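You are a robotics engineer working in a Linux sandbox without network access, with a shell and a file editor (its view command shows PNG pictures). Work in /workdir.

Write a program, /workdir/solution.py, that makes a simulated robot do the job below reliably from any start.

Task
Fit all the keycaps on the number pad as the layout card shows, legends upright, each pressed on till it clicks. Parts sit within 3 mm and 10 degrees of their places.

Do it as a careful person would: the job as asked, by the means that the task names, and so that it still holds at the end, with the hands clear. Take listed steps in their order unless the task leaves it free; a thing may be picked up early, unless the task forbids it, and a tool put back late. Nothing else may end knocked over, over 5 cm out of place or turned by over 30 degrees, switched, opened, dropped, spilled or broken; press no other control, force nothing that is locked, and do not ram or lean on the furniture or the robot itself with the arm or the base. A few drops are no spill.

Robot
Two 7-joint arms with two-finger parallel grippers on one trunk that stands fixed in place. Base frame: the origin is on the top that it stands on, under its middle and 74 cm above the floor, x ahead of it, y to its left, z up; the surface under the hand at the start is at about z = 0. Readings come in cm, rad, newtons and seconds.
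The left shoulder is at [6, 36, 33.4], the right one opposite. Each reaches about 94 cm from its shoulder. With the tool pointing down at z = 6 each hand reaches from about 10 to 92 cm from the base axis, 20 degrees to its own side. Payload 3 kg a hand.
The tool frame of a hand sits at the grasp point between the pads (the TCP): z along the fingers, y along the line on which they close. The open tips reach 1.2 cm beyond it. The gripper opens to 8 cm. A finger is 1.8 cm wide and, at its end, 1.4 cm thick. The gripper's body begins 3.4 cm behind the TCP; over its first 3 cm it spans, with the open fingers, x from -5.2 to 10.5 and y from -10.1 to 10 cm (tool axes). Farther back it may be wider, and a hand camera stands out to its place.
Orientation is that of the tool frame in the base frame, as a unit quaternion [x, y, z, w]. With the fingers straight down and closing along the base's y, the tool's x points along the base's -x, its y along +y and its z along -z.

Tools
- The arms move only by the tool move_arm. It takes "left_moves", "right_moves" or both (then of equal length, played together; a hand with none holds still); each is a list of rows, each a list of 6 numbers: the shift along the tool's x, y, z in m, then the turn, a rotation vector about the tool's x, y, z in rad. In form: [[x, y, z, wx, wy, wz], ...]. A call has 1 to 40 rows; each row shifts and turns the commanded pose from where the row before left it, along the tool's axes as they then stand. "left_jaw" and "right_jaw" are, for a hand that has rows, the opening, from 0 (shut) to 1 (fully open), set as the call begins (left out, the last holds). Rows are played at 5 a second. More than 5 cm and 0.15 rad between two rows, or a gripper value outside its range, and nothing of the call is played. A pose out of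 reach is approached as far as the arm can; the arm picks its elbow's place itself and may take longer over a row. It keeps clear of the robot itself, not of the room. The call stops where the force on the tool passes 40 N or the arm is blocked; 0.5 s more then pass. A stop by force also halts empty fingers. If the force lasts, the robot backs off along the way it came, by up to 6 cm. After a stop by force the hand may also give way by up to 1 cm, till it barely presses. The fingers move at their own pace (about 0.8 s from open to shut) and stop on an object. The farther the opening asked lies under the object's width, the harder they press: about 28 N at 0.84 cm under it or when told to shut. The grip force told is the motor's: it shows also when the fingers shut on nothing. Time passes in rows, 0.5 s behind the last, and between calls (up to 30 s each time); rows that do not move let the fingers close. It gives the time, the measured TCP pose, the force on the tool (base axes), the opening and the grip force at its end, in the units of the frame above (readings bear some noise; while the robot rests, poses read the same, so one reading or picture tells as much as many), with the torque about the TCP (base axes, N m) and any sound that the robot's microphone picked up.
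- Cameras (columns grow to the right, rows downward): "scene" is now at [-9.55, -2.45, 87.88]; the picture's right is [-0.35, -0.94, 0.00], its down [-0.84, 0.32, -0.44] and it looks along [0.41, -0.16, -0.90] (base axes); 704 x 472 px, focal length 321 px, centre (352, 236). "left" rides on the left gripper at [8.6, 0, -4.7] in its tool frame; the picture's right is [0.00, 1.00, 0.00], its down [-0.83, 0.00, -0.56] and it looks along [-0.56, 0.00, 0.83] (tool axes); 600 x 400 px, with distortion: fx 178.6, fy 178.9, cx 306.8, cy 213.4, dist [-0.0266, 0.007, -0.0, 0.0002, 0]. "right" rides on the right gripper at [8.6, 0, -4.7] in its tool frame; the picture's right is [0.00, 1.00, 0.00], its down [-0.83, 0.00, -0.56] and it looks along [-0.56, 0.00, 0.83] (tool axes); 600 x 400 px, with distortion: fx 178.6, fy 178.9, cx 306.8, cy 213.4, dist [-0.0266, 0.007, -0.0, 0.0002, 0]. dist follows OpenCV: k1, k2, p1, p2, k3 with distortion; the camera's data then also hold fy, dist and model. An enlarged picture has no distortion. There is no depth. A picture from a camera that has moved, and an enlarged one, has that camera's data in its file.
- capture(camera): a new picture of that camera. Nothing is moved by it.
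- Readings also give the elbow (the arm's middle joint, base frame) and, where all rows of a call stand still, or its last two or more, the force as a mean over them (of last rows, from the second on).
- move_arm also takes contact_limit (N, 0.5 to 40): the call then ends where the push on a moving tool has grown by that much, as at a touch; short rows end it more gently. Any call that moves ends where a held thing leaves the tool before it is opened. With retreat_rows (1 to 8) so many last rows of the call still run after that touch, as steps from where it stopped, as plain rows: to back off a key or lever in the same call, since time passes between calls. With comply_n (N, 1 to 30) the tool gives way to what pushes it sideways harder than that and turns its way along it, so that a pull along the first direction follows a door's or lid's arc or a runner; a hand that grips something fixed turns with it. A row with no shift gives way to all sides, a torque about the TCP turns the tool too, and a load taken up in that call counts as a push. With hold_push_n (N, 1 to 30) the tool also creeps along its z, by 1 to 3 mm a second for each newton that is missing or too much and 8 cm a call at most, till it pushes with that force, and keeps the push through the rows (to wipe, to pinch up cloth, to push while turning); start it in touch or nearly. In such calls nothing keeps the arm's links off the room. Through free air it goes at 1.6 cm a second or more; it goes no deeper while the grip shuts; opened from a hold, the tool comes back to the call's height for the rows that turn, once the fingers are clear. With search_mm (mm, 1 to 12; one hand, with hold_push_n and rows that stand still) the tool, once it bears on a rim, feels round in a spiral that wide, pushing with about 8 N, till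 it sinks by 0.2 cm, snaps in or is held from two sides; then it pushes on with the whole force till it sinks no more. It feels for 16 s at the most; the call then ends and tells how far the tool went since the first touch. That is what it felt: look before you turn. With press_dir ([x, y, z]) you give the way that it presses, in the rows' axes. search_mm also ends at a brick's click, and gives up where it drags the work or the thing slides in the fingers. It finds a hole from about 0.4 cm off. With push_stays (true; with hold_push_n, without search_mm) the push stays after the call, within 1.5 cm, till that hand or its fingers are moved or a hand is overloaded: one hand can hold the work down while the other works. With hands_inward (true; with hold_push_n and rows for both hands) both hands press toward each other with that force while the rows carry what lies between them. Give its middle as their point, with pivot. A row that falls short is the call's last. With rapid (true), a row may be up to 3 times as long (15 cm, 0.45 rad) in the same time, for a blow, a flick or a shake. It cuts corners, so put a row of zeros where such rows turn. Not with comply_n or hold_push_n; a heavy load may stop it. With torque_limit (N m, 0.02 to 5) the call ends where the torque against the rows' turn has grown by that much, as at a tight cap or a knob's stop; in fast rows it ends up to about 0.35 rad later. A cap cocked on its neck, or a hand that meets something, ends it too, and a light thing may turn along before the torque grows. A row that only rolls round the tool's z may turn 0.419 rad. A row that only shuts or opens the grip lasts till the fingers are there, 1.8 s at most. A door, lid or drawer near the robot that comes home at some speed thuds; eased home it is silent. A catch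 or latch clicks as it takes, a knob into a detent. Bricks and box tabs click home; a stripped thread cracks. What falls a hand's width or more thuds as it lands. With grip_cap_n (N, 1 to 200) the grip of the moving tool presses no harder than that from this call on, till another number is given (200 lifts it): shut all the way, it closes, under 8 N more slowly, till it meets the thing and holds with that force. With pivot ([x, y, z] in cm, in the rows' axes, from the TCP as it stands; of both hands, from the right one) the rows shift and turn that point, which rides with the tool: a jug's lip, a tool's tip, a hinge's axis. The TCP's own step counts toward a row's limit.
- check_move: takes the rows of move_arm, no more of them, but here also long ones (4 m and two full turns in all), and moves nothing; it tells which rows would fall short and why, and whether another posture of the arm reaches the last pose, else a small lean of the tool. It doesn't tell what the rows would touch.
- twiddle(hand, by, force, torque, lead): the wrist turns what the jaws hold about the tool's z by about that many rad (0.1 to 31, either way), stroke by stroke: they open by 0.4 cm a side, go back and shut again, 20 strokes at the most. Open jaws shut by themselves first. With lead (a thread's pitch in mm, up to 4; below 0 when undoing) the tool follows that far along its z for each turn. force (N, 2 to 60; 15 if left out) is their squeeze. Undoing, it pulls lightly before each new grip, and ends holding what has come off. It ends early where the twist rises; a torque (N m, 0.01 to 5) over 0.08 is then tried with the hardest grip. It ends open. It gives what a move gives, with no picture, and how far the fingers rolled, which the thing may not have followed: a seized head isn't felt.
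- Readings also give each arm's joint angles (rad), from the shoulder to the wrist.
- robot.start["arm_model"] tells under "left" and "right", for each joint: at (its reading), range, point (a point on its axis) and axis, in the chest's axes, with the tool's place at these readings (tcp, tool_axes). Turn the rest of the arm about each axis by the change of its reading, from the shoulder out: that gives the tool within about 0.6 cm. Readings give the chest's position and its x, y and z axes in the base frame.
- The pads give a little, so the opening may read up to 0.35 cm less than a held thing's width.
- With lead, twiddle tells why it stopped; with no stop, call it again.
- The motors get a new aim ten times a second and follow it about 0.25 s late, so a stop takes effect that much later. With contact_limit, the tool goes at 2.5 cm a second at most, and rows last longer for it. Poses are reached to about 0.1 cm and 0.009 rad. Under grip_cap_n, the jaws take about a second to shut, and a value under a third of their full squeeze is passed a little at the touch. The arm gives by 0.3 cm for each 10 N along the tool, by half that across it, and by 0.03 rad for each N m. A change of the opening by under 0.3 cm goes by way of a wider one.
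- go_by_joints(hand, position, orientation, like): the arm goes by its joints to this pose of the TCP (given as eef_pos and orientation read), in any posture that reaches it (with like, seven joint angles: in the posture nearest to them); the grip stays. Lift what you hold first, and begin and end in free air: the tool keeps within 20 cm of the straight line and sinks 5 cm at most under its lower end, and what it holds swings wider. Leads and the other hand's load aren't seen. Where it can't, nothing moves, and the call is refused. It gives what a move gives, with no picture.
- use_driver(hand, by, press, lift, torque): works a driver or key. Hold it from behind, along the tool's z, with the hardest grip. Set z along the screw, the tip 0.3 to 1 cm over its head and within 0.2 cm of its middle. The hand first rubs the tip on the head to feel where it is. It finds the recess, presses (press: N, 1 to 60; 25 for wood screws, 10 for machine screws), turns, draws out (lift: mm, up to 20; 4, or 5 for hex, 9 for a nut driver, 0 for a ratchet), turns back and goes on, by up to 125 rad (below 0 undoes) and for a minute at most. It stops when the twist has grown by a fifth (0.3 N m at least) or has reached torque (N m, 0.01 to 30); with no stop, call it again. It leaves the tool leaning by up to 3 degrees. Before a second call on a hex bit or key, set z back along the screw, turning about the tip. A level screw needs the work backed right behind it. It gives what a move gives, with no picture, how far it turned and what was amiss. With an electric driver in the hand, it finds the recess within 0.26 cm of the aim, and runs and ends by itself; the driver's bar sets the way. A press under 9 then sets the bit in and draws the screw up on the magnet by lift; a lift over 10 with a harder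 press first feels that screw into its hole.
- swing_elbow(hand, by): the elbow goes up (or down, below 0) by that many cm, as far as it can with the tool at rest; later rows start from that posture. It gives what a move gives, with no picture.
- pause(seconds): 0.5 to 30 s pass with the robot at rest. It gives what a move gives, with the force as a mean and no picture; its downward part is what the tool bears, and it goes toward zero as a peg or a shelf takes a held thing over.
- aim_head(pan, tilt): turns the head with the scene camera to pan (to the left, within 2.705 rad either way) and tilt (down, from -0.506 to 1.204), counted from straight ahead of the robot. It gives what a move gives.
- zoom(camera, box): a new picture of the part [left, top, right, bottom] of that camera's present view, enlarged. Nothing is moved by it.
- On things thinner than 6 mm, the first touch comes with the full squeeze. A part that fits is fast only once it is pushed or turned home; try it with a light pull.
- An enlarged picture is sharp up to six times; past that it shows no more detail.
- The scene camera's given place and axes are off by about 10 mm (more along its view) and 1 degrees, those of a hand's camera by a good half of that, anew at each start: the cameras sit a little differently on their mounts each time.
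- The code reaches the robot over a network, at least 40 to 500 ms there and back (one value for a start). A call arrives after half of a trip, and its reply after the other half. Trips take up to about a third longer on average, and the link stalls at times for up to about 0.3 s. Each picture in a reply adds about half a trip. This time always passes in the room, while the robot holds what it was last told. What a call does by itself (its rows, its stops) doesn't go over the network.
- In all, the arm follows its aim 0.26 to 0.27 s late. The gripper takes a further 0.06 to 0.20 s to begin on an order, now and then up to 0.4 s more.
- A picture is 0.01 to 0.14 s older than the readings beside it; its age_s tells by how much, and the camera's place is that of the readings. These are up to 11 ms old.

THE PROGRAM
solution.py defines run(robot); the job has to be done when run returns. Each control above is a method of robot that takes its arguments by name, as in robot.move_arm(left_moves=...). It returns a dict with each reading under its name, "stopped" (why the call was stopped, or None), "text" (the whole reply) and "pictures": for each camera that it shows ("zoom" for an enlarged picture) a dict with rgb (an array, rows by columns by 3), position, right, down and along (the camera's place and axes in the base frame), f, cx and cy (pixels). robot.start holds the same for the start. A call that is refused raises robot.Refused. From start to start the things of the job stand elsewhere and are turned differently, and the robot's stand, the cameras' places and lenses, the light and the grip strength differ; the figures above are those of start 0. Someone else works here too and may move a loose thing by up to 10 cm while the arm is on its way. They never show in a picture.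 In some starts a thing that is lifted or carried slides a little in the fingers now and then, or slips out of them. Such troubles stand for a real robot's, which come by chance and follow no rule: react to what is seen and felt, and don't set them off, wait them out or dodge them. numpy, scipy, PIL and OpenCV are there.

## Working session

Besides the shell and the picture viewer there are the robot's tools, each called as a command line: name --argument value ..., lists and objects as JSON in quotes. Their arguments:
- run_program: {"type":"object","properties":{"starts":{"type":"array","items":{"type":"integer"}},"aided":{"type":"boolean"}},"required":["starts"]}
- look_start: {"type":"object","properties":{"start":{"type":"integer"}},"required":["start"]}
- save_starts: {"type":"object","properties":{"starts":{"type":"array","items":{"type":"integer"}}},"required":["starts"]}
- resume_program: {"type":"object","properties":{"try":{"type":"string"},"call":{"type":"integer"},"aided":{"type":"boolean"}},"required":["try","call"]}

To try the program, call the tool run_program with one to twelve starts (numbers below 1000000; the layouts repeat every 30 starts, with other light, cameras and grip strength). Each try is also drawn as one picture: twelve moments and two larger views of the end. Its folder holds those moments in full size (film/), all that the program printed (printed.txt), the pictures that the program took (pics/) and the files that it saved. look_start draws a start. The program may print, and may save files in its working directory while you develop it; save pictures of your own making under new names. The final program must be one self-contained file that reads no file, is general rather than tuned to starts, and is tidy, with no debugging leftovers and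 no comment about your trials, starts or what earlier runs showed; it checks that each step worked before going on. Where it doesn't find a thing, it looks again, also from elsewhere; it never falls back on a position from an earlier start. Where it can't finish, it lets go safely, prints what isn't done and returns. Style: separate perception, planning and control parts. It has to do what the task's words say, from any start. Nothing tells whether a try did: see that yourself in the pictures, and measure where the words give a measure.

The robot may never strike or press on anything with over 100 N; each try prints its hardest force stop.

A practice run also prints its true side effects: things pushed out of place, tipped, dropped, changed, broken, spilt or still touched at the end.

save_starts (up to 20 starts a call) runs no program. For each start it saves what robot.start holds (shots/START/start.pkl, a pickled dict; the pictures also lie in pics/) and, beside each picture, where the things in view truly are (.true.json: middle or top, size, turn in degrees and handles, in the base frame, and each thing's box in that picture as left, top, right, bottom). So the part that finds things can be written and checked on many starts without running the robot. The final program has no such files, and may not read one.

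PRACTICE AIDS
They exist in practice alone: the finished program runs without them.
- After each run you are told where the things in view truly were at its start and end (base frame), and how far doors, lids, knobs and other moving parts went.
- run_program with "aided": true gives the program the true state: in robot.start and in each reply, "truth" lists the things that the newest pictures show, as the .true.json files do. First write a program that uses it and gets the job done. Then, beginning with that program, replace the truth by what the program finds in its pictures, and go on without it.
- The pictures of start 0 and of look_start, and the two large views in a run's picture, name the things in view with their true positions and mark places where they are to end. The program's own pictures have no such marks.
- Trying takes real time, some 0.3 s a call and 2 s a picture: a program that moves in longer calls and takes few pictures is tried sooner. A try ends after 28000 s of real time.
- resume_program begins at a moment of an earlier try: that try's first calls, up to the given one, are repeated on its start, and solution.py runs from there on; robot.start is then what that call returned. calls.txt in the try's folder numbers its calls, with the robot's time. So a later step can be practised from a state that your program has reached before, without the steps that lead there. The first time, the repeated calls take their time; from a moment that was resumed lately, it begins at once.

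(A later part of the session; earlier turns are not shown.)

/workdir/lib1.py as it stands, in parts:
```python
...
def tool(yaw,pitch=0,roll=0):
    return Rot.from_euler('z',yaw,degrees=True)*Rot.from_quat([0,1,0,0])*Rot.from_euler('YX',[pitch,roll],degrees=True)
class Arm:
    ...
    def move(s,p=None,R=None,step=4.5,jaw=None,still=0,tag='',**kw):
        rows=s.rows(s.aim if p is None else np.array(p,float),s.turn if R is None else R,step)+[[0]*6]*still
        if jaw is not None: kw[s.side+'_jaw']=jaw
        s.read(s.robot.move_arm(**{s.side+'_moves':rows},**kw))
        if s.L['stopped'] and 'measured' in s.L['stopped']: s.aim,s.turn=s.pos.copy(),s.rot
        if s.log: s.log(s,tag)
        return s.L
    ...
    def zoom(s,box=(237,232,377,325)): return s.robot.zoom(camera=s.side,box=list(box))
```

```bash
cd /workdir; cat > dat.py <<'E'
import pickle,glob,numpy as np
from PIL import Image
def load(s,run='019'): return pickle.load(open(f'runs/{run}_start{s}/data.pkl','rb'))
STARTS=[300,305,309,311,314,317,318,325,326,327]
def sheet(ims,cols,out='pics/m.png',scale=1):
    ims=[Image.fromarray(np.asarray(i).astype('uint8')).convert('RGB') for i in ims]
    ims=[i.resize((int(i.width*scale),int(i.height*scale)),Image.LANCZOS) for i in ims]
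    w=max(i.width for i in ims);h=max(i.height for i in ims)
    M=Image.new('RGB',(w*cols,h*((len(ims)+cols-1)//cols)))
    for k,i in enumerate(ims): M.paste(i,((k%cols)*w,(k//cols)*h))
    M.save(out)
E
python -c "
from dat import *
D,T=load(326)
sheet([D[i][2]['rgb'] for i in (0,9,10,6,13,14)],3,scale=.9)
print([(d[0],d[2]['rgb'].shape,round(d[2]['f'])) for d in D[:16:3]]); print(D[0][2]['position'], T['layout card'],T.get('leaflet'))
"; cut -c1-130 runs/019_start326/log.txt | sed -n '3,28p'; grep -v None runs/019_start*/log.txt | cut -c1-260 | head
```

```text
[('wide', (472, 704, 3), 331), ('tile', (472, 704, 3), 1973), ('tile', (472, 704, 3), 1973), ('tile', (472, 704, 3), 1973), ('tile', (472, 704, 3), 1973), ('pad', (396, 600, 3), 492)]
right  [ 42. -36.  40.] [-0.1  0.2  0.1] [0.7, -0.759, -0.548, 2.473, -0.375, 1.363, 0.365] None
right  [ 34. -60.  40.] [-0.2 -0.2  0.3] [0.272, -0.881, -0.742, 2.428, -0.555, 1.461, 0.51] None
right  [ 16. -72.  40.] [-0.   0.3 -0.2] [-0.127, -1.018, -0.843, 2.412, -0.682, 1.557, 0.661] None
left  [42. 36. 40.] [ 0.  -0.   0.1] [0.08, -0.634, -0.066, 2.492, -0.038, 1.279, 0.037] None
left  [34. 60. 40.] [0.1 0.4 0.2] [-0.305, -0.628, -0.335, 2.452, -0.202, 1.297, 0.171] None
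left  [16. 72. 40.] [-0.  -0.2 -0.1] [-0.63, -0.7, -0.541, 2.447, -0.347, 1.335, 0.333] None
left  [34. 60. 40.] [0.1 0.1 0.2] [-0.309, -0.635, -0.328, 2.461, -0.201, 1.293, 0.176] None
left  [42. 36. 40.] [-0.1 -0.   0.2] [0.077, -0.637, -0.061, 2.491, -0.042, 1.285, 0.035] None
left  [30. 10. 30.] [0.1 0.1 0.3] [0.525, -0.597, 0.288, 2.704, 0.188, 1.025, -0.035] None
left cal [20.   1.7 14. ] [-0.1 -0.   0.2] [0.614, -0.047, 0.548, 2.651, 0.168, 0.782, 0.241] None
left cal [21.1  4.5 12. ] [ 0.1 -0.1 -0.1] [0.555, -0.12, 0.618, 2.88, 0.201, 0.365, 0.984] None
left cal [20.   0.5 10. ] [0.1 0.  0. ] [0.583, 0.133, 0.611, 2.609, -0.269, 0.689, -0.143] None
left cal [20.   1.7 12. ] [0.  0.  0.1] [0.579, -0.072, 0.632, 2.82, 0.119, 0.38, -1.257] None
left cal [20.   0.5 13. ] [0.  0.  0.1] [0.559, 0.133, 0.681, 2.489, -0.262, 0.986, -0.127] None
left  [ 33.4 -12.1  10. ] [-0.1  0.1  0.2] [0.583, 0.51, 0.447, 2.039, -0.086, 0.86, 0.665] None
left cap [ 33.1 -12.    6.3] [-0.   0.2  0.1] [0.604, 0.581, 0.421, 2.042, -0.117, 0.789, 0.677] None
left  [ 34.1 -19.   10. ] [0.  0.1 0. ] [0.691, 0.71, 0.496, 1.71, -0.45, 1.093, -0.058] None
left cap [ 34.1 -18.6   6.3] [ 0.  0. -0.] [0.707, 0.77, 0.469, 1.712, -0.48, 1.033, -0.038] None
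left  [28.2 -1.8 10. ] [ 0.   0.  -0.2] [0.476, 0.278, 0.55, 2.417, -0.265, 0.759, 0.077] None
left cap [28.1 -1.5  5.9] [ 0.2 -0.1 -0.1] [0.513, 0.386, 0.492, 2.405, -0.361, 0.686, 0.14] None
left  [30. 10. 30.] [ 0.1 -0.3  0.1] [0.403, -0.616, 0.415, 2.7, 0.278, 1.03, -0.091] None
left  [42. 36. 40.] [ 0.2 -0.2 -0.1] [-0.047, -0.625, 0.044, 2.489, 0.024, 1.276, -0.021] None
left  [34. 60. 40.] [-0.1 -0.1  0. ] [-0.424, -0.621, -0.236, 2.468, -0.138, 1.285, 0.126] None
left  [16. 72. 40.] [ 0.3 -0.1  0.2] [-0.749, -0.654, -0.443, 2.443, -0.272, 1.314, 0.271] None
right  [ 34. -60.  40.] [-0.3 -0.1  0.2] [0.272, -0.885, -0.744, 2.431, -0.557, 1.463, 0.513] None
right  [ 42. -36.  40.] [-0.2 -0.   0.2] [0.693, -0.763, -0.548, 2.471, -0.372, 1.37, 0.356] NoneTraceback (most recent call last):
  File "<string>", line 5, in <module>
    print([(d[0],d[2]['rgb'].shape,round(d[2]['f'])) for d in D[:16:3]]); print(D[0][2]['position'], T['layout card'],T.get('leaflet'))
                                                                                                     ~^^^^^^^^^^^^^^^
KeyError: 'layout card'
```

View /workdir/pics/m.png

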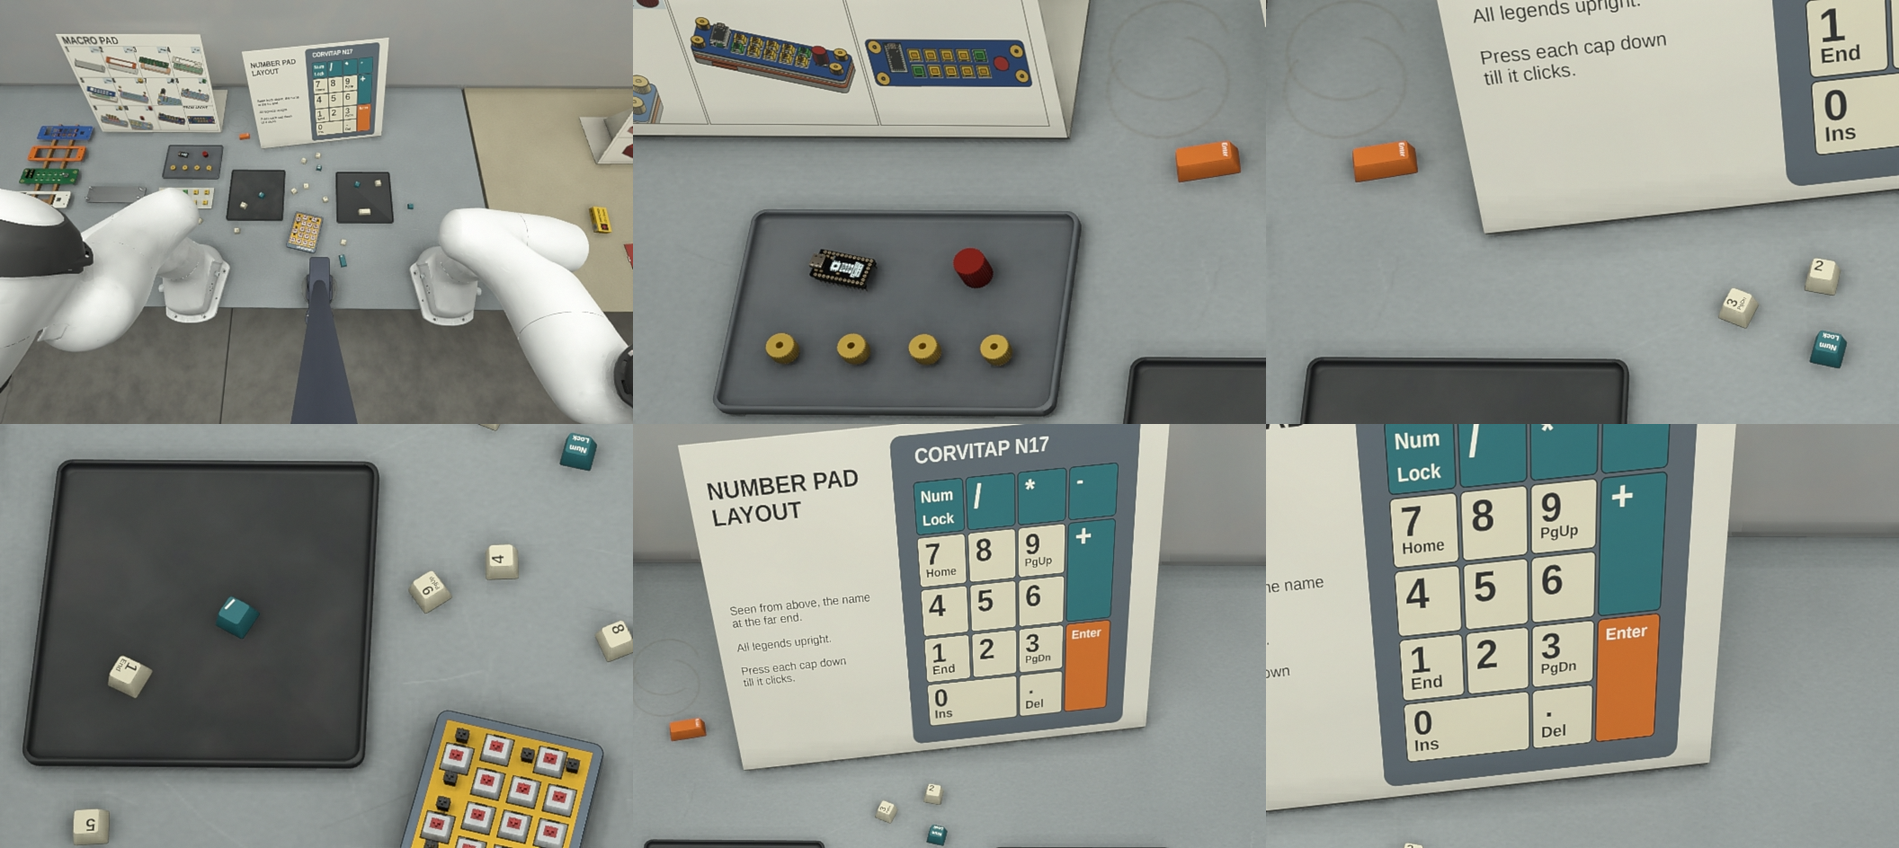

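```bash
cd /workdir; cat lib1.py > solution.py; cat >> solution.py <<'E'
def proj(pic,P):
    d=np.atleast_2d(P)-pic['position']; z=d@pic['along']
    return np.c_[d@pic['right']/z*pic['f']+pic['cx'],d@pic['down']/z*pic['f']+pic['cy']]
def run(robot):
    A={h:Arm(robot,h) for h in('left','right')}; D=[]
    for h in A: a=A[h]; a.move([*a.pos[:2],max(38,a.pos[2])])
    b=A['right']; b.move([42,-36,40],tool(0)); 
    for like in([-1.57,-.3,0,2.2,0,1.1,0],):
        L=robot.go_by_joints(hand='right',position=[6,-80,40],orientation=[float(v) for v in tool(-90).as_quat()],like=like); print(L['text'])
    a=A['left']; a.move([34,10,36],tool(0),jaw=.35)
    robot.aim_head(pan=0,tilt=1.2); pic=robot.capture(camera='scene')['pictures']['scene']
    a.move([30,-8,24],tool(-90))
    for R in(tool(-90,65),Rot.from_euler('x',-70,degrees=True)*tool(-45),Rot.from_euler('x',-80,degrees=True)*tool(0),):
        L=a.move([26,-10,24],R); u,v=proj(pic,a.pos-a.rot.apply([0,0,10]))[0]
        L=robot.zoom(camera='scene',box=[int(u-120),int(v-80),int(u+120),int(v+80)]); D.append((a.pos,a.rot.as_quat(),L['pictures']['zoom'])); print(a.pos,a.L['stopped'])
    pickle.dump(D,open('data.pkl','wb'))
E
```

```text
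(no output)
```

run_program --starts '[326]'

```text
start 326: the program ran to its end; ended at 29 s after 14 calls; force stops 0; side effects: none; picture: runs/020_start326/film.png
truly, at the start (base frame, cm): number pad middle [17.1, 4.5, 1.1], turned 77.0 degrees; num lock keycap middle [39.8, 0.4, 0.6], turned 77.0 degrees; slash keycap middle [29.3, 18.8, 1.0], turned -119.0 degrees; star keycap middle [33.4, -12.1, 1.0], turned -113.0 degrees; minus keycap middle [26.1, -29.0, 0.6], turned -92.0 degrees; seven keycap middle [34.1, -19.0, 1.0], turned -173.0 degrees; eight keycap middle [28.2, -1.8, 0.6], turned -157.0 degrees; nine keycap middle [31.1, 8.4, 0.6], turned 35.0 degrees; plus keycap middle [8.5, -7.0, 0.6], turned -78.0 degrees; four keycap middle [32.9, 4.5, 0.6], turned 3.0 degrees; five keycap middle [17.5, 25.6, 0.6], turned 94.0 degrees; six keycap middle [20.8, 37.9, 0.6], turned 148.0 degrees; one keycap middle [25.8, 24.3, 1.0], turned 154.0 degrees; two keycap middle [44.5, 0.7, 0.6], turned -101.0 degrees; three keycap middle [42.4, 5.5, 0.6], turned -23.0 degrees; enter keycap middle [52.1, 26.6, 0.6], turned -169.0 degrees
truly, at the end (base frame, cm): number pad middle [17.1, 4.5, 1.1], turned 77.0 degrees; slash keycap middle [29.3, 18.8, 1.0], turned -119.0 degrees; star keycap middle [33.4, -12.1, 1.0], turned -113.0 degrees; minus keycap middle [26.1, -29.0, 0.6], turned -92.0 degrees; seven keycap middle [34.1, -19.0, 1.0], turned -173.0 degrees; eight keycap middle [28.2, -1.8, 0.6], turned -157.0 degrees; nine keycap middle [31.1, 8.4, 0.6], turned 35.0 degrees; plus keycap middle [8.5, -7.0, 0.6], turned -78.0 degrees; five keycap middle [17.5, 25.6, 0.6], turned 94.0 degrees; six keycap middle [20.8, 37.9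, 0.6], turned 148.0 degrees; one keycap middle [25.8, 24.3, 1.0], turned 154.0 degrees; enter keycap middle [52.1, 26.6, 0.6], turned -169.0 degrees; zero keycap middle [24.0, -14.1, 1.0], turned -86.0 degrees; dot keycap middle [14.1, -7.3, 0.6], turned -12.0 degrees; cap tray middle [29.3, -14.2, 0.5], turned -90.0 degrees; stem middle [20.8, 1.7, 2.4], slid to -0.0 (shut 0.0, open 0.4)
truly, parts that move: stem slides from 0 (shut) to 4 (open) mm: -0 at the start, -0 to -0 on the way, -0 at the end
t: 8.8
left_eef_pos: [63.93, 11.65, 38.18]
left_orientation: [0.0, 1.0, 0.0, 0.0]
left_wrist_force: [0.2, 0.4, 0.4]
left_moment: [-0.01, 0.01, 0.04]
left_opening: 7.99
left_gripper_force: 0.1
left_joint angles: [0.258, 0.222, 0.155, 1.653, -0.035, 1.269, 0.421]
left_elbow: [20.14, 30.81, 62.6]
right_eef_pos: [5.99, -79.99, 39.98]
right_orientation: [0.706, 0.708, 0.001, 0.002]
right_wrist_force: [0.8, 0.0, 0.9]
right_moment: [0.01, -0.02, -0.01]
right_opening: 7.99
right_gripper_force: 0.1
right_joint angles: [-1.536, -0.372, -0.033, 2.285, -0.009, 1.227, 0.003]
right_elbow: [5.38, -32.28, 65.77]
chest position: [-0.01, 0.02, 33.4]
chest axes: [[1.0, -0.0001, 0.0], [0.0001, 1.0, 0.0], [0.0, 0.0, 1.0]]
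head pan, tilt: [-0.045, 1.127]
[26.33 -9.74 24.07] None
[26.28 -9.86 24.  ] None
[26.35 -9.83 24.04] None
```

```bash
cd /workdir; python - <<'E'
from dat import *
import cv2
from scipy.spatial.transform import Rotation as Rot
D=pickle.load(open('runs/020_start326/data.pkl','rb'))
def proj(pic,P):
    d=np.atleast_2d(P)-pic['position']; z=d@pic['along']
    return np.c_[d@pic['right']/z*pic['f']+pic['cx'],d@pic['down']/z*pic['f']+pic['cy']]
ims=[]
for (p,q,pic),ax in zip((D[0],D[2]),(1,0)):
    R=Rot.from_quat(q); im=cv2.resize(pic['rgb'],None,fx=1.4,fy=1.4)
    for a in range(-15,16,5):
        for z in range(-25,1,5):
            v=np.zeros(3); v[ax]=a; v[2]=z; u=proj(pic,p+R.apply(v))[0]*1.4
            cv2.circle(im,tuple(u.astype(int)),3,(255,0,0),-1)
            if z==0 or a==15: cv2.putText(im,f'{a},{z}',tuple(u.astype(int)+4),0,.45,(255,0,0))
    ims.append(im)
sheet(ims,2)
E
```

```text
(no output)
```

View /workdir/pics/m.png

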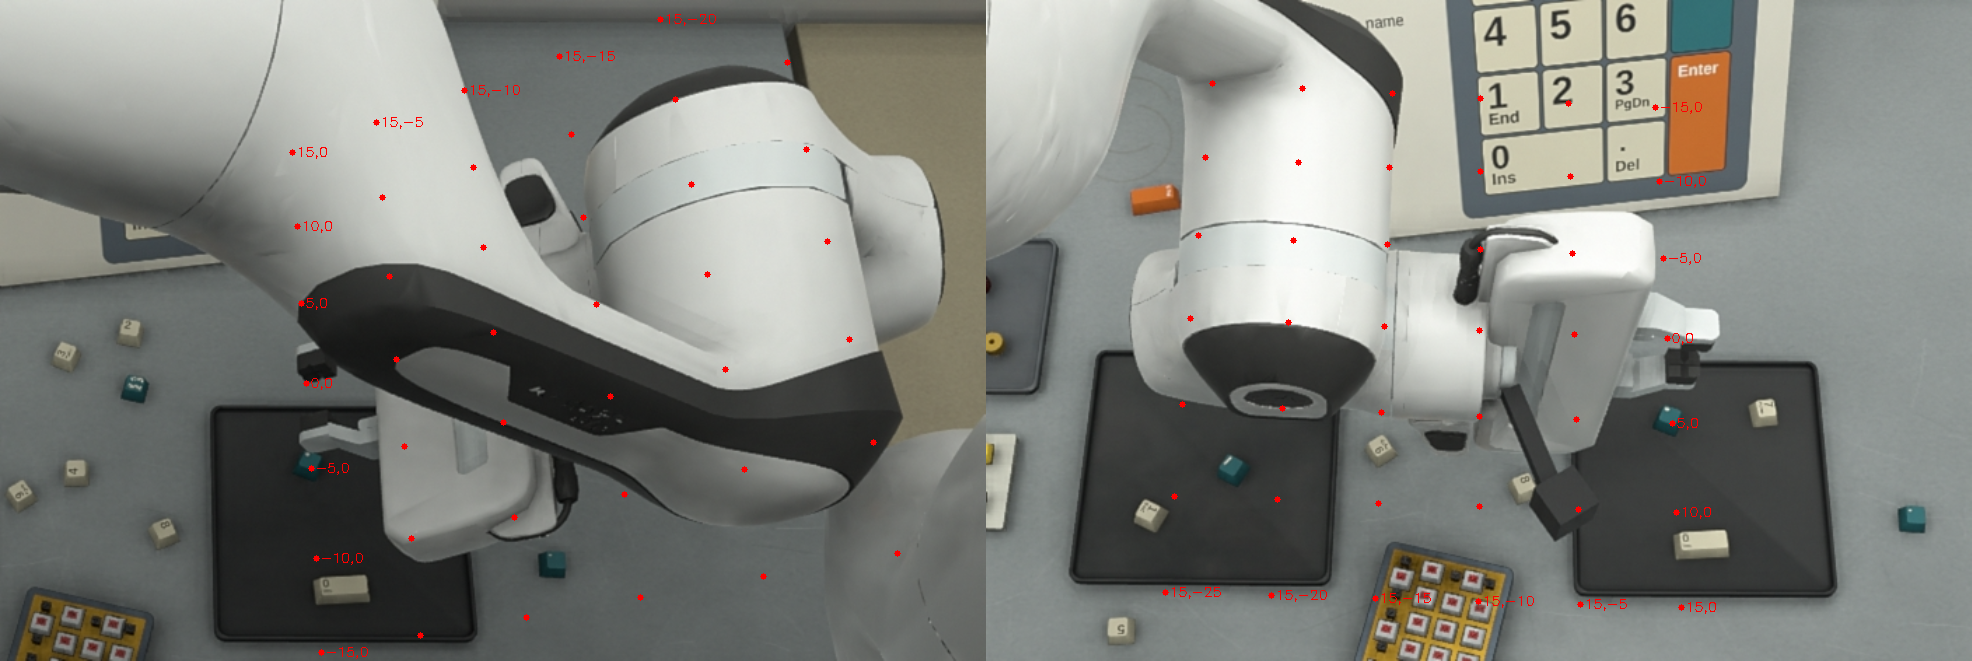

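```bash
cd /workdir; ls; cat lib1.py; cat dat.py; ls runs | tail -30
```

```text
an1.py
an2.py
dat.py
geo1.py
geo2.py
lay.py
lib0.py
lib1.py
mont.py
pics
runs
shots
solution.py
start0
x1.npy
import numpy as np, json, pickle
from scipy.spatial.transform import Rotation as Rot
def tool(yaw,pitch=0,roll=0):
    return Rot.from_euler('z',yaw,degrees=True)*Rot.from_quat([0,1,0,0])*Rot.from_euler('YX',[pitch,roll],degrees=True)
class Arm:
    def __init__(s,robot,side):
        s.robot,s.side=robot,side; s.read(robot.start); s.aim,s.turn=s.pos.copy(),s.rot; s.log=None
    def read(s,L):
        s.L=L; s.pos=np.array(L[s.side+'_eef_pos']); s.rot=Rot.from_quat(L[s.side+'_orientation'])
        s.force=np.array(L.get(s.side+'_mean force',L[s.side+'_wrist_force'])); s.opening=L[s.side+'_opening']
    def rows(s,p,R,step):
        p0,R0=s.aim.copy(),s.turn; w=(R0.inv()*R).as_rotvec()
        n=int(max(1,np.ceil(np.linalg.norm(p-p0)/step-1e-6),np.ceil(np.linalg.norm(w)/.14))); out=[]
        for i in range(1,n+1):
            d=np.round(s.turn.inv().apply(p0+(p-p0)*i/n-s.aim)/100,4); a=np.round((s.turn.inv()*R0*Rot.from_rotvec(w*i/n)).as_rotvec(),3)
            s.aim=s.aim+s.turn.apply(d)*100; s.turn=s.turn*Rot.from_rotvec(a); out.append([float(v) for v in np.r_[d,a]])
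        return out
    def move(s,p=None,R=None,step=4.5,jaw=None,still=0,tag='',**kw):
        rows=s.rows(s.aim if p is None else np.array(p,float),s.turn if R is None else R,step)+[[0]*6]*still
        if jaw is not None: kw[s.side+'_jaw']=jaw
        s.read(s.robot.move_arm(**{s.side+'_moves':rows},**kw))
        if s.L['stopped'] and 'measured' in s.L['stopped']: s.aim,s.turn=s.pos.copy(),s.rot
        if s.log: s.log(s,tag)
        return s.L
    def settle(s,p,tol=.04,tries=8,ztol=.07):
        for i in range(tries):
            e=p-s.pos
            if np.hypot(*e[:2])<tol and abs(e[2])<ztol: break
            s.move(s.aim+.6*e,step=.3)
        return i
    def zoom(s,box=(237,232,377,325)): return s.robot.zoom(camera=s.side,box=list(box))
import pickle,glob,numpy as np
from PIL import Image
def load(s,run='019'): return pickle.load(open(f'runs/{run}_start{s}/data.pkl','rb'))
STARTS=[300,305,309,311,314,317,318,325,326,327]
def sheet(ims,cols,out='pics/m.png',scale=1):
    ims=[Image.fromarray(np.asarray(i).astype('uint8')).convert('RGB') for i in ims]
    ims=[i.resize((int(i.width*scale),int(i.height*scale)),Image.LANCZOS) for i in ims]
    w=max(i.width for i in ims);h=max(i.height for i in ims)
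    M=Image.new('RGB',(w*cols,h*((len(ims)+cols-1)//cols)))
    for k,i in enumerate(ims): M.paste(i,((k%cols)*w,(k//cols)*h))
    M.save(out)
014_start151
014_start211
014_start241
014_start91
015_start1
016_start1
016_start121
016_start151
016_start181
016_start241
016_start91
017_start1
017_start91
018_start1
018_start121
018_start151
018_start241
018_start271
018_start91
019_start300
019_start305
019_start309
019_start311
019_start314
019_start317
019_start318
019_start325
019_start326
019_start327
020_start326
```

```bash
cd /workdir; cat > v1.py <<'E'
from dat import *
D,T=load(305)
for t,r,p in D: print(t,p['rgb'].shape,round(p['f'],1),round(p['cx'],1),round(p['cy'],1),np.round(p['position'],1))
print(p.keys()); print(r.keys())
for k,v in T.items(): print(k,v)
sheet([d[2]['rgb'] for d in D[1:13]],4,scale=.55)
E
python3 v1.py; ls runs/019_start305; cat runs/019_start305/*.py 2>/dev/null | tail -60
```

```text
wide (472, 704, 3) 344.4 352.0 236.0 [-9.9 -0.  87.3]
tile (472, 704, 3) 2054.8 1276.7 -107.1 [-9.9 -0.  87.3]
tile (472, 704, 3) 2054.8 662.2 -107.1 [-9.9 -0.  87.3]
tile (472, 704, 3) 2054.8 47.7 -107.1 [-9.9 -0.  87.3]
tile (472, 704, 3) 2054.8 -566.8 -107.1 [-9.9 -0.  87.3]
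tile (472, 704, 3) 2054.8 1205.2 322.5 [-9.9 -0.  87.3]
tile (472, 704, 3) 2054.8 638.4 322.5 [-9.9 -0.  87.3]
tile (472, 704, 3) 2054.8 71.6 322.5 [-9.9 -0.  87.3]
tile (472, 704, 3) 2054.8 -495.2 322.5 [-9.9 -0.  87.3]
tile (472, 704, 3) 2054.8 1145.5 698.4 [-9.9 -0.  87.3]
tile (472, 704, 3) 2054.8 620.5 698.4 [-9.9 -0.  87.3]
tile (472, 704, 3) 2054.8 89.5 698.4 [-9.9 -0.  87.3]
tile (472, 704, 3) 2054.8 -435.5 698.4 [-9.9 -0.  87.3]
card (472, 704, 3) 1154.6 328.5 634.9 [-9.9 -0.  87.3]
card (472, 704, 3) 1616.4 145.5 794.5 [-9.9 -0.  87.3]
pad (396, 600, 3) 527.3 173.8 162.8 [28.   8.7 20.9]
pad (396, 600, 3) 506.6 302.4 141.2 [24.4  6.7 16.8]
pad (396, 600, 3) 388.6 195.0 250.0 [32.9  9.6 16.9]
pad (396, 600, 3) 369.9 279.3 331.3 [39.2  9.9 16.8]
pad (396, 600, 3) 493.6 195.9 228.5 [33.   8.4 21. ]
cap minus keycap (396, 600, 3) 788.7 308.1 28.4 [37.6  2.6 13.4]
cap seven keycap (396, 600, 3) 798.1 303.6 42.1 [33.8 -6.2 13.5]
cap eight keycap (396, 600, 3) 938.5 418.2 218.4 [ 11.1 -15.3  16.5]
pad (396, 600, 3) 530.8 431.9 155.0 [27.9  4.4 20.7]
pad (396, 600, 3) 506.6 299.4 138.4 [24.4  6.6 16.8]
pad (396, 600, 3) 386.2 404.7 248.7 [33.1  3.5 16.8]
pad (396, 600, 3) 371.6 325.4 330.9 [39.2  3.3 16.8]
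pad (396, 600, 3) 492.9 407.2 228.5 [33.1  4.8 20.9]
cap slash keycap (396, 600, 3) 770.5 303.5 27.7 [25.8  8.9 12.7]
cap minus keycap (396, 600, 3) 771.9 290.3 36.1 [ 35.2 -11.8  13.1]
cap nine keycap (396, 600, 3) 784.8 240.9 -37.8 [17.4  6.6 12.5]
dict_keys(['position', 'right', 'down', 'along', 'f', 'cx', 'cy', 'age_s', 'rgb'])
dict_keys(['stopped', 'text', '4.39 times; it has an f, cx and cy of its own', 'truth'])
number pad {'name': 'number pad', 'centre': [37.0, 6.6, 1.1], 'size': [9.0, 11.7, 2.2], 'yaw': 87.0, 'tilt': 0, 'foot_top_z': [0.0, 2.3]}
num lock keycap {'name': 'num lock keycap', 'centre': [43.2, 28.0, 0.6], 'size': [1.8, 1.8, 1.2], 'yaw': -14.0, 'tilt': 0, 'foot_top_z': [0.0, 1.2]}
slash keycap {'name': 'slash keycap', 'centre': [29.9, 14.9, 0.6], 'size': [1.8, 1.8, 1.2], 'yaw': -125.0, 'tilt': 0, 'foot_top_z': [0.0, 1.2]}
star keycap {'name': 'star keycap', 'centre': [25.5, -25.7, 0.6], 'size': [1.8, 1.8, 1.2], 'yaw': -77.0, 'tilt': 0, 'foot_top_z': [0.0, 1.2]}
minus keycap {'name': 'minus keycap', 'centre': [36.2, -4.8, 1.0], 'size': [1.8, 1.8, 1.2], 'yaw': -100.0, 'tilt': 0, 'foot_top_z': [0.4, 1.6]}
seven keycap {'name': 'seven keycap', 'centre': [34.6, -13.4, 1.0], 'size': [1.8, 1.8, 1.2], 'yaw': -173.0, 'tilt': 0, 'foot_top_z': [0.4, 1.6]}
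eight keycap {'name': 'eight keycap', 'centre': [14.4, -19.6, 0.6], 'size': [1.8, 1.8, 1.2], 'yaw': 68.0, 'tilt': 0, 'foot_top_z': [0.0, 1.2]}
nine keycap {'name': 'nine keycap', 'centre': [16.1, 15.0, 0.6], 'size': [1.8, 1.8, 1.2], 'yaw': -178.0, 'tilt': 0, 'foot_top_z': [0.0, 1.2]}
plus keycap {'name': 'plus keycap', 'centre': [24.7, -1.7, 1.0], 'size': [1.8, 3.7, 1.2], 'yaw': -2.0, 'tilt': 0, 'foot_top_z': [0.4, 1.6]}
four keycap {'name': 'four keycap', 'centre': [17.2, -15.4, 0.6], 'size': [1.8, 1.8, 1.2], 'yaw': -32.0, 'tilt': 0, 'foot_top_z': [0.0, 1.2]}
five keycap {'name': 'five keycap', 'centre': [25.2, 12.2, 0.6], 'size': [1.8, 1.8, 1.2], 'yaw': -31.0, 'tilt': 0, 'foot_top_z': [0.0, 1.2]}
six keycap {'name': 'six keycap', 'centre': [13.3, 26.0, 0.6], 'size': [1.8, 1.8, 1.2], 'yaw': -35.0, 'tilt': 0, 'foot_top_z': [0.0, 1.2]}
one keycap {'name': 'one keycap', 'centre': [30.2, 26.3, 1.0], 'size': [1.8, 1.8, 1.2], 'yaw': -126.0, 'tilt': 0, 'foot_top_z': [0.4, 1.6]}
two keycap {'name': 'two keycap', 'centre': [21.4, 6.0, 0.6], 'size': [1.8, 1.8, 1.2], 'yaw': 171.0, 'tilt': 0, 'foot_top_z': [0.0, 1.2]}
three keycap {'name': 'three keycap', 'centre': [9.2, 14.2, 0.6], 'size': [1.8, 1.8, 1.2], 'yaw': 31.0, 'tilt': 0, 'foot_top_z': [0.0, 1.2]}
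enter keycap {'name': 'enter keycap', 'centre': [29.4, 21.8, 1.0], 'size': [1.8, 3.7, 1.2], 'yaw': -62.0, 'tilt': 0, 'foot_top_z': [0.4, 1.6]}
calls.txt
data.pkl
film
film.png
log.txt
pics
printed.txt
solution.py
    def rows(s,p,R,step):
        p0,R0=s.aim.copy(),s.turn; w=(R0.inv()*R).as_rotvec()
        n=int(max(1,np.ceil(np.linalg.norm(p-p0)/step-1e-6),np.ceil(np.linalg.norm(w)/.14))); out=[]
        for i in range(1,n+1):
            d=np.round(s.turn.inv().apply(p0+(p-p0)*i/n-s.aim)/100,4); a=np.round((s.turn.inv()*R0*Rot.from_rotvec(w*i/n)).as_rotvec(),3)
            s.aim=s.aim+s.turn.apply(d)*100; s.turn=s.turn*Rot.from_rotvec(a); out.append([float(v) for v in np.r_[d,a]])
        return out
    def move(s,p=None,R=None,step=4.5,jaw=None,still=0,tag='',**kw):
        rows=s.rows(s.aim if p is None else np.array(p,float),s.turn if R is None else R,step)+[[0]*6]*still
        if jaw is not None: kw[s.side+'_jaw']=jaw
        s.read(s.robot.move_arm(**{s.side+'_moves':rows},**kw))
        if s.L['stopped'] and 'measured' in s.L['stopped']: s.aim,s.turn=s.pos.copy(),s.rot
        if s.log: s.log(s,tag)
        return s.L
    def settle(s,p,tol=.04,tries=8,ztol=.07):
        for i in range(tries):
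            e=p-s.pos
            if np.hypot(*e[:2])<tol and abs(e[2])<ztol: break
            s.move(s.aim+.6*e,step=.3)
        return i
    def zoom(s,box=(237,232,377,325)): return s.robot.zoom(camera=s.side,box=list(box))
def proj(pic,P):
    d=np.atleast_2d(P)-pic['position']; z=d@pic['along']
    return np.c_[d@pic['right']/z*pic['f']+pic['cx'],d@pic['down']/z*pic['f']+pic['cy']]
def run(robot):
    A={h:Arm(robot,h) for h in('left','right')}; f=open('log.txt','w'); D=[]; T={}
    def P(*x): print(*x,file=f,flush=True)
    def keep(tag,L,key='zoom'):
        D.append((tag,{k:v for k,v in L.items() if k!='pictures'},L['pictures'][key]))
        for t in L['truth']: T[t['name']]=t
        return L['pictures'][key]
    def log(s,tag): P(s.side,tag,s.aim.round(1),(s.pos-s.aim).round(1),s.L[s.side+'_joint angles'],s.L['stopped'])
    for h,sg in(('left',1),('right',-1)):
        a=A[h]; a.log=log; a.move([*a.pos[:2],max(38,a.pos[2])])
    def park(h):
        a=A[h]; sg=1 if h=='left' else -1
        a.move([42,36*sg,40],tool(0),jaw=.35); a.move([34,60*sg,40],tool(40*sg)); a.move([16,72*sg,40],tool(75*sg))
    for h in sorted(A,key=lambda h:-A[h].pos[1]*(1 if h=='left' else -1)): park(h)
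    robot.aim_head(pan=0,tilt=1.2); pic=keep('wide',robot.capture(camera='scene'),'scene')
    for x in(8,28,48):
        for y in(39,13,-13,-39):
            u,v=proj(pic,[x,y,1])[0]; keep('tile',robot.zoom(camera='scene',box=[int(u-59),int(v-39),int(u+59),int(v+40)]))
    u,v=proj(pic,[53,-2,13])[0]; keep('card',robot.zoom(camera='scene',box=[int(u-105),int(v-70),int(u+105),int(v+70)]))
    u,v=proj(pic,[53,-12,13])[0]; keep('card',robot.zoom(camera='scene',box=[int(u-75),int(v-50),int(u+75),int(v+50)]))
    pad=np.array(T['number pad']['centre'])*[1,1,0]
    for h,sg in(('left',1),('right',-1)):
        a=A[h]; a.move([34,60*sg,40],tool(40*sg)); a.move([42,36*sg,40],tool(0)); a.move([30,10*sg,30],tool(-40*sg)); 
        def shot(tag,c,r):
            R=a.rot; pic=dict(position=a.pos+R.apply([8.6,0,-4.7]),right=R.apply([0,1,0]),down=R.apply([-.83,0,-.56]),along=R.apply([-.56,0,.83]),f=robot.start['pictures'][h]['f'],cx=robot.start['pictures'][h]['cx'],cy=robot.start['pictures'][h]['cy'])
            u,v=proj(pic,c)[0]; w=r*pic['f']/((c-pic['position'])@pic['along'])
            keep(tag,robot.zoom(camera=h,box=[int(max(0,u-1.5*w)),int(max(0,v-w)),int(min(600,u+1.5*w)),int(min(400,v+w))]))
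        for yaw,pitch,z in[(-45,15,14),(0,0,12),(-90,15,10),(-135,0,12),(-90,25,13)]:
            R=tool(yaw*sg,pitch); q=pad-tool(yaw*sg).apply([4,0,0]); q[0]=np.clip(q[0],20,33); q[2]=z
            a.move(q,R,step=3,tag='cal'); shot('pad',pad+[0,0,2],7.5)
        caps=[t for n,t in T.items() if 'keycap' in n and 14<t['centre'][0]<37 and -22<t['centre'][1]*sg<10][:3]
        for t in caps:
            c=np.array(t['centre']); yaw=(t['yaw']+60*sg+45)%90-45-60*sg; R=tool(yaw,15)
            a.move(c*[1,1,0]+[0,0,10],R,step=3); a.move(c+[0,0,4]-R.apply([-.7,0,1.2]),step=2,tag='cap'); shot('cap '+t['name'],c,3.5)
        a.move([30,10*sg,30],tool(-40*sg)); park(h)
    pickle.dump((D,T),open('data.pkl','wb'))
```

View /workdir/pics/m.png

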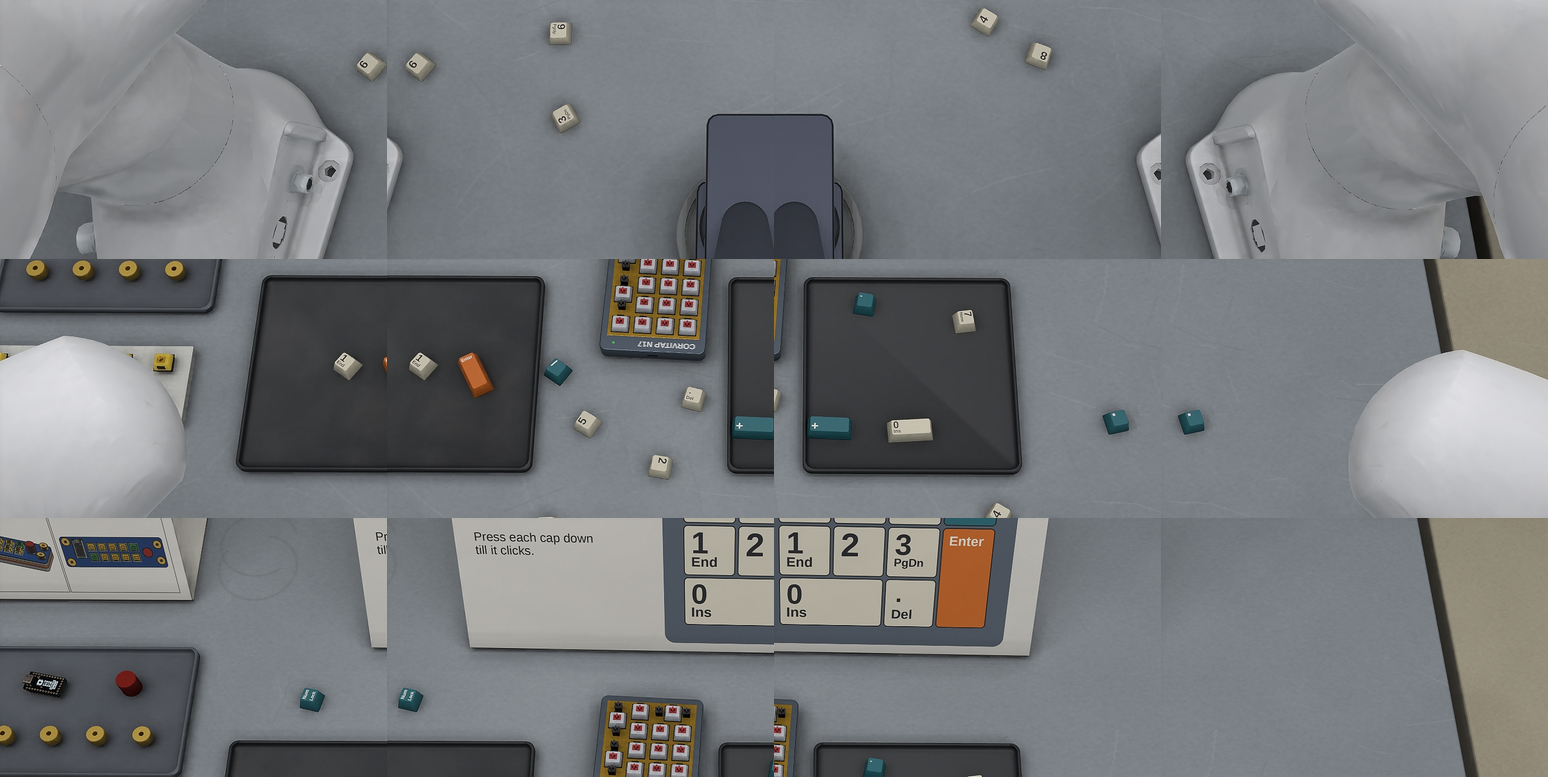

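```bash
cd /workdir; cat > v1.py <<'E'
from dat import *
D,T=load(305)
sheet([D[i][2]['rgb'] for i in (0,13,14,15,16,19,20,21,22)],3,scale=.8)
E
python3 v1.py
```

```text
(no output)
```

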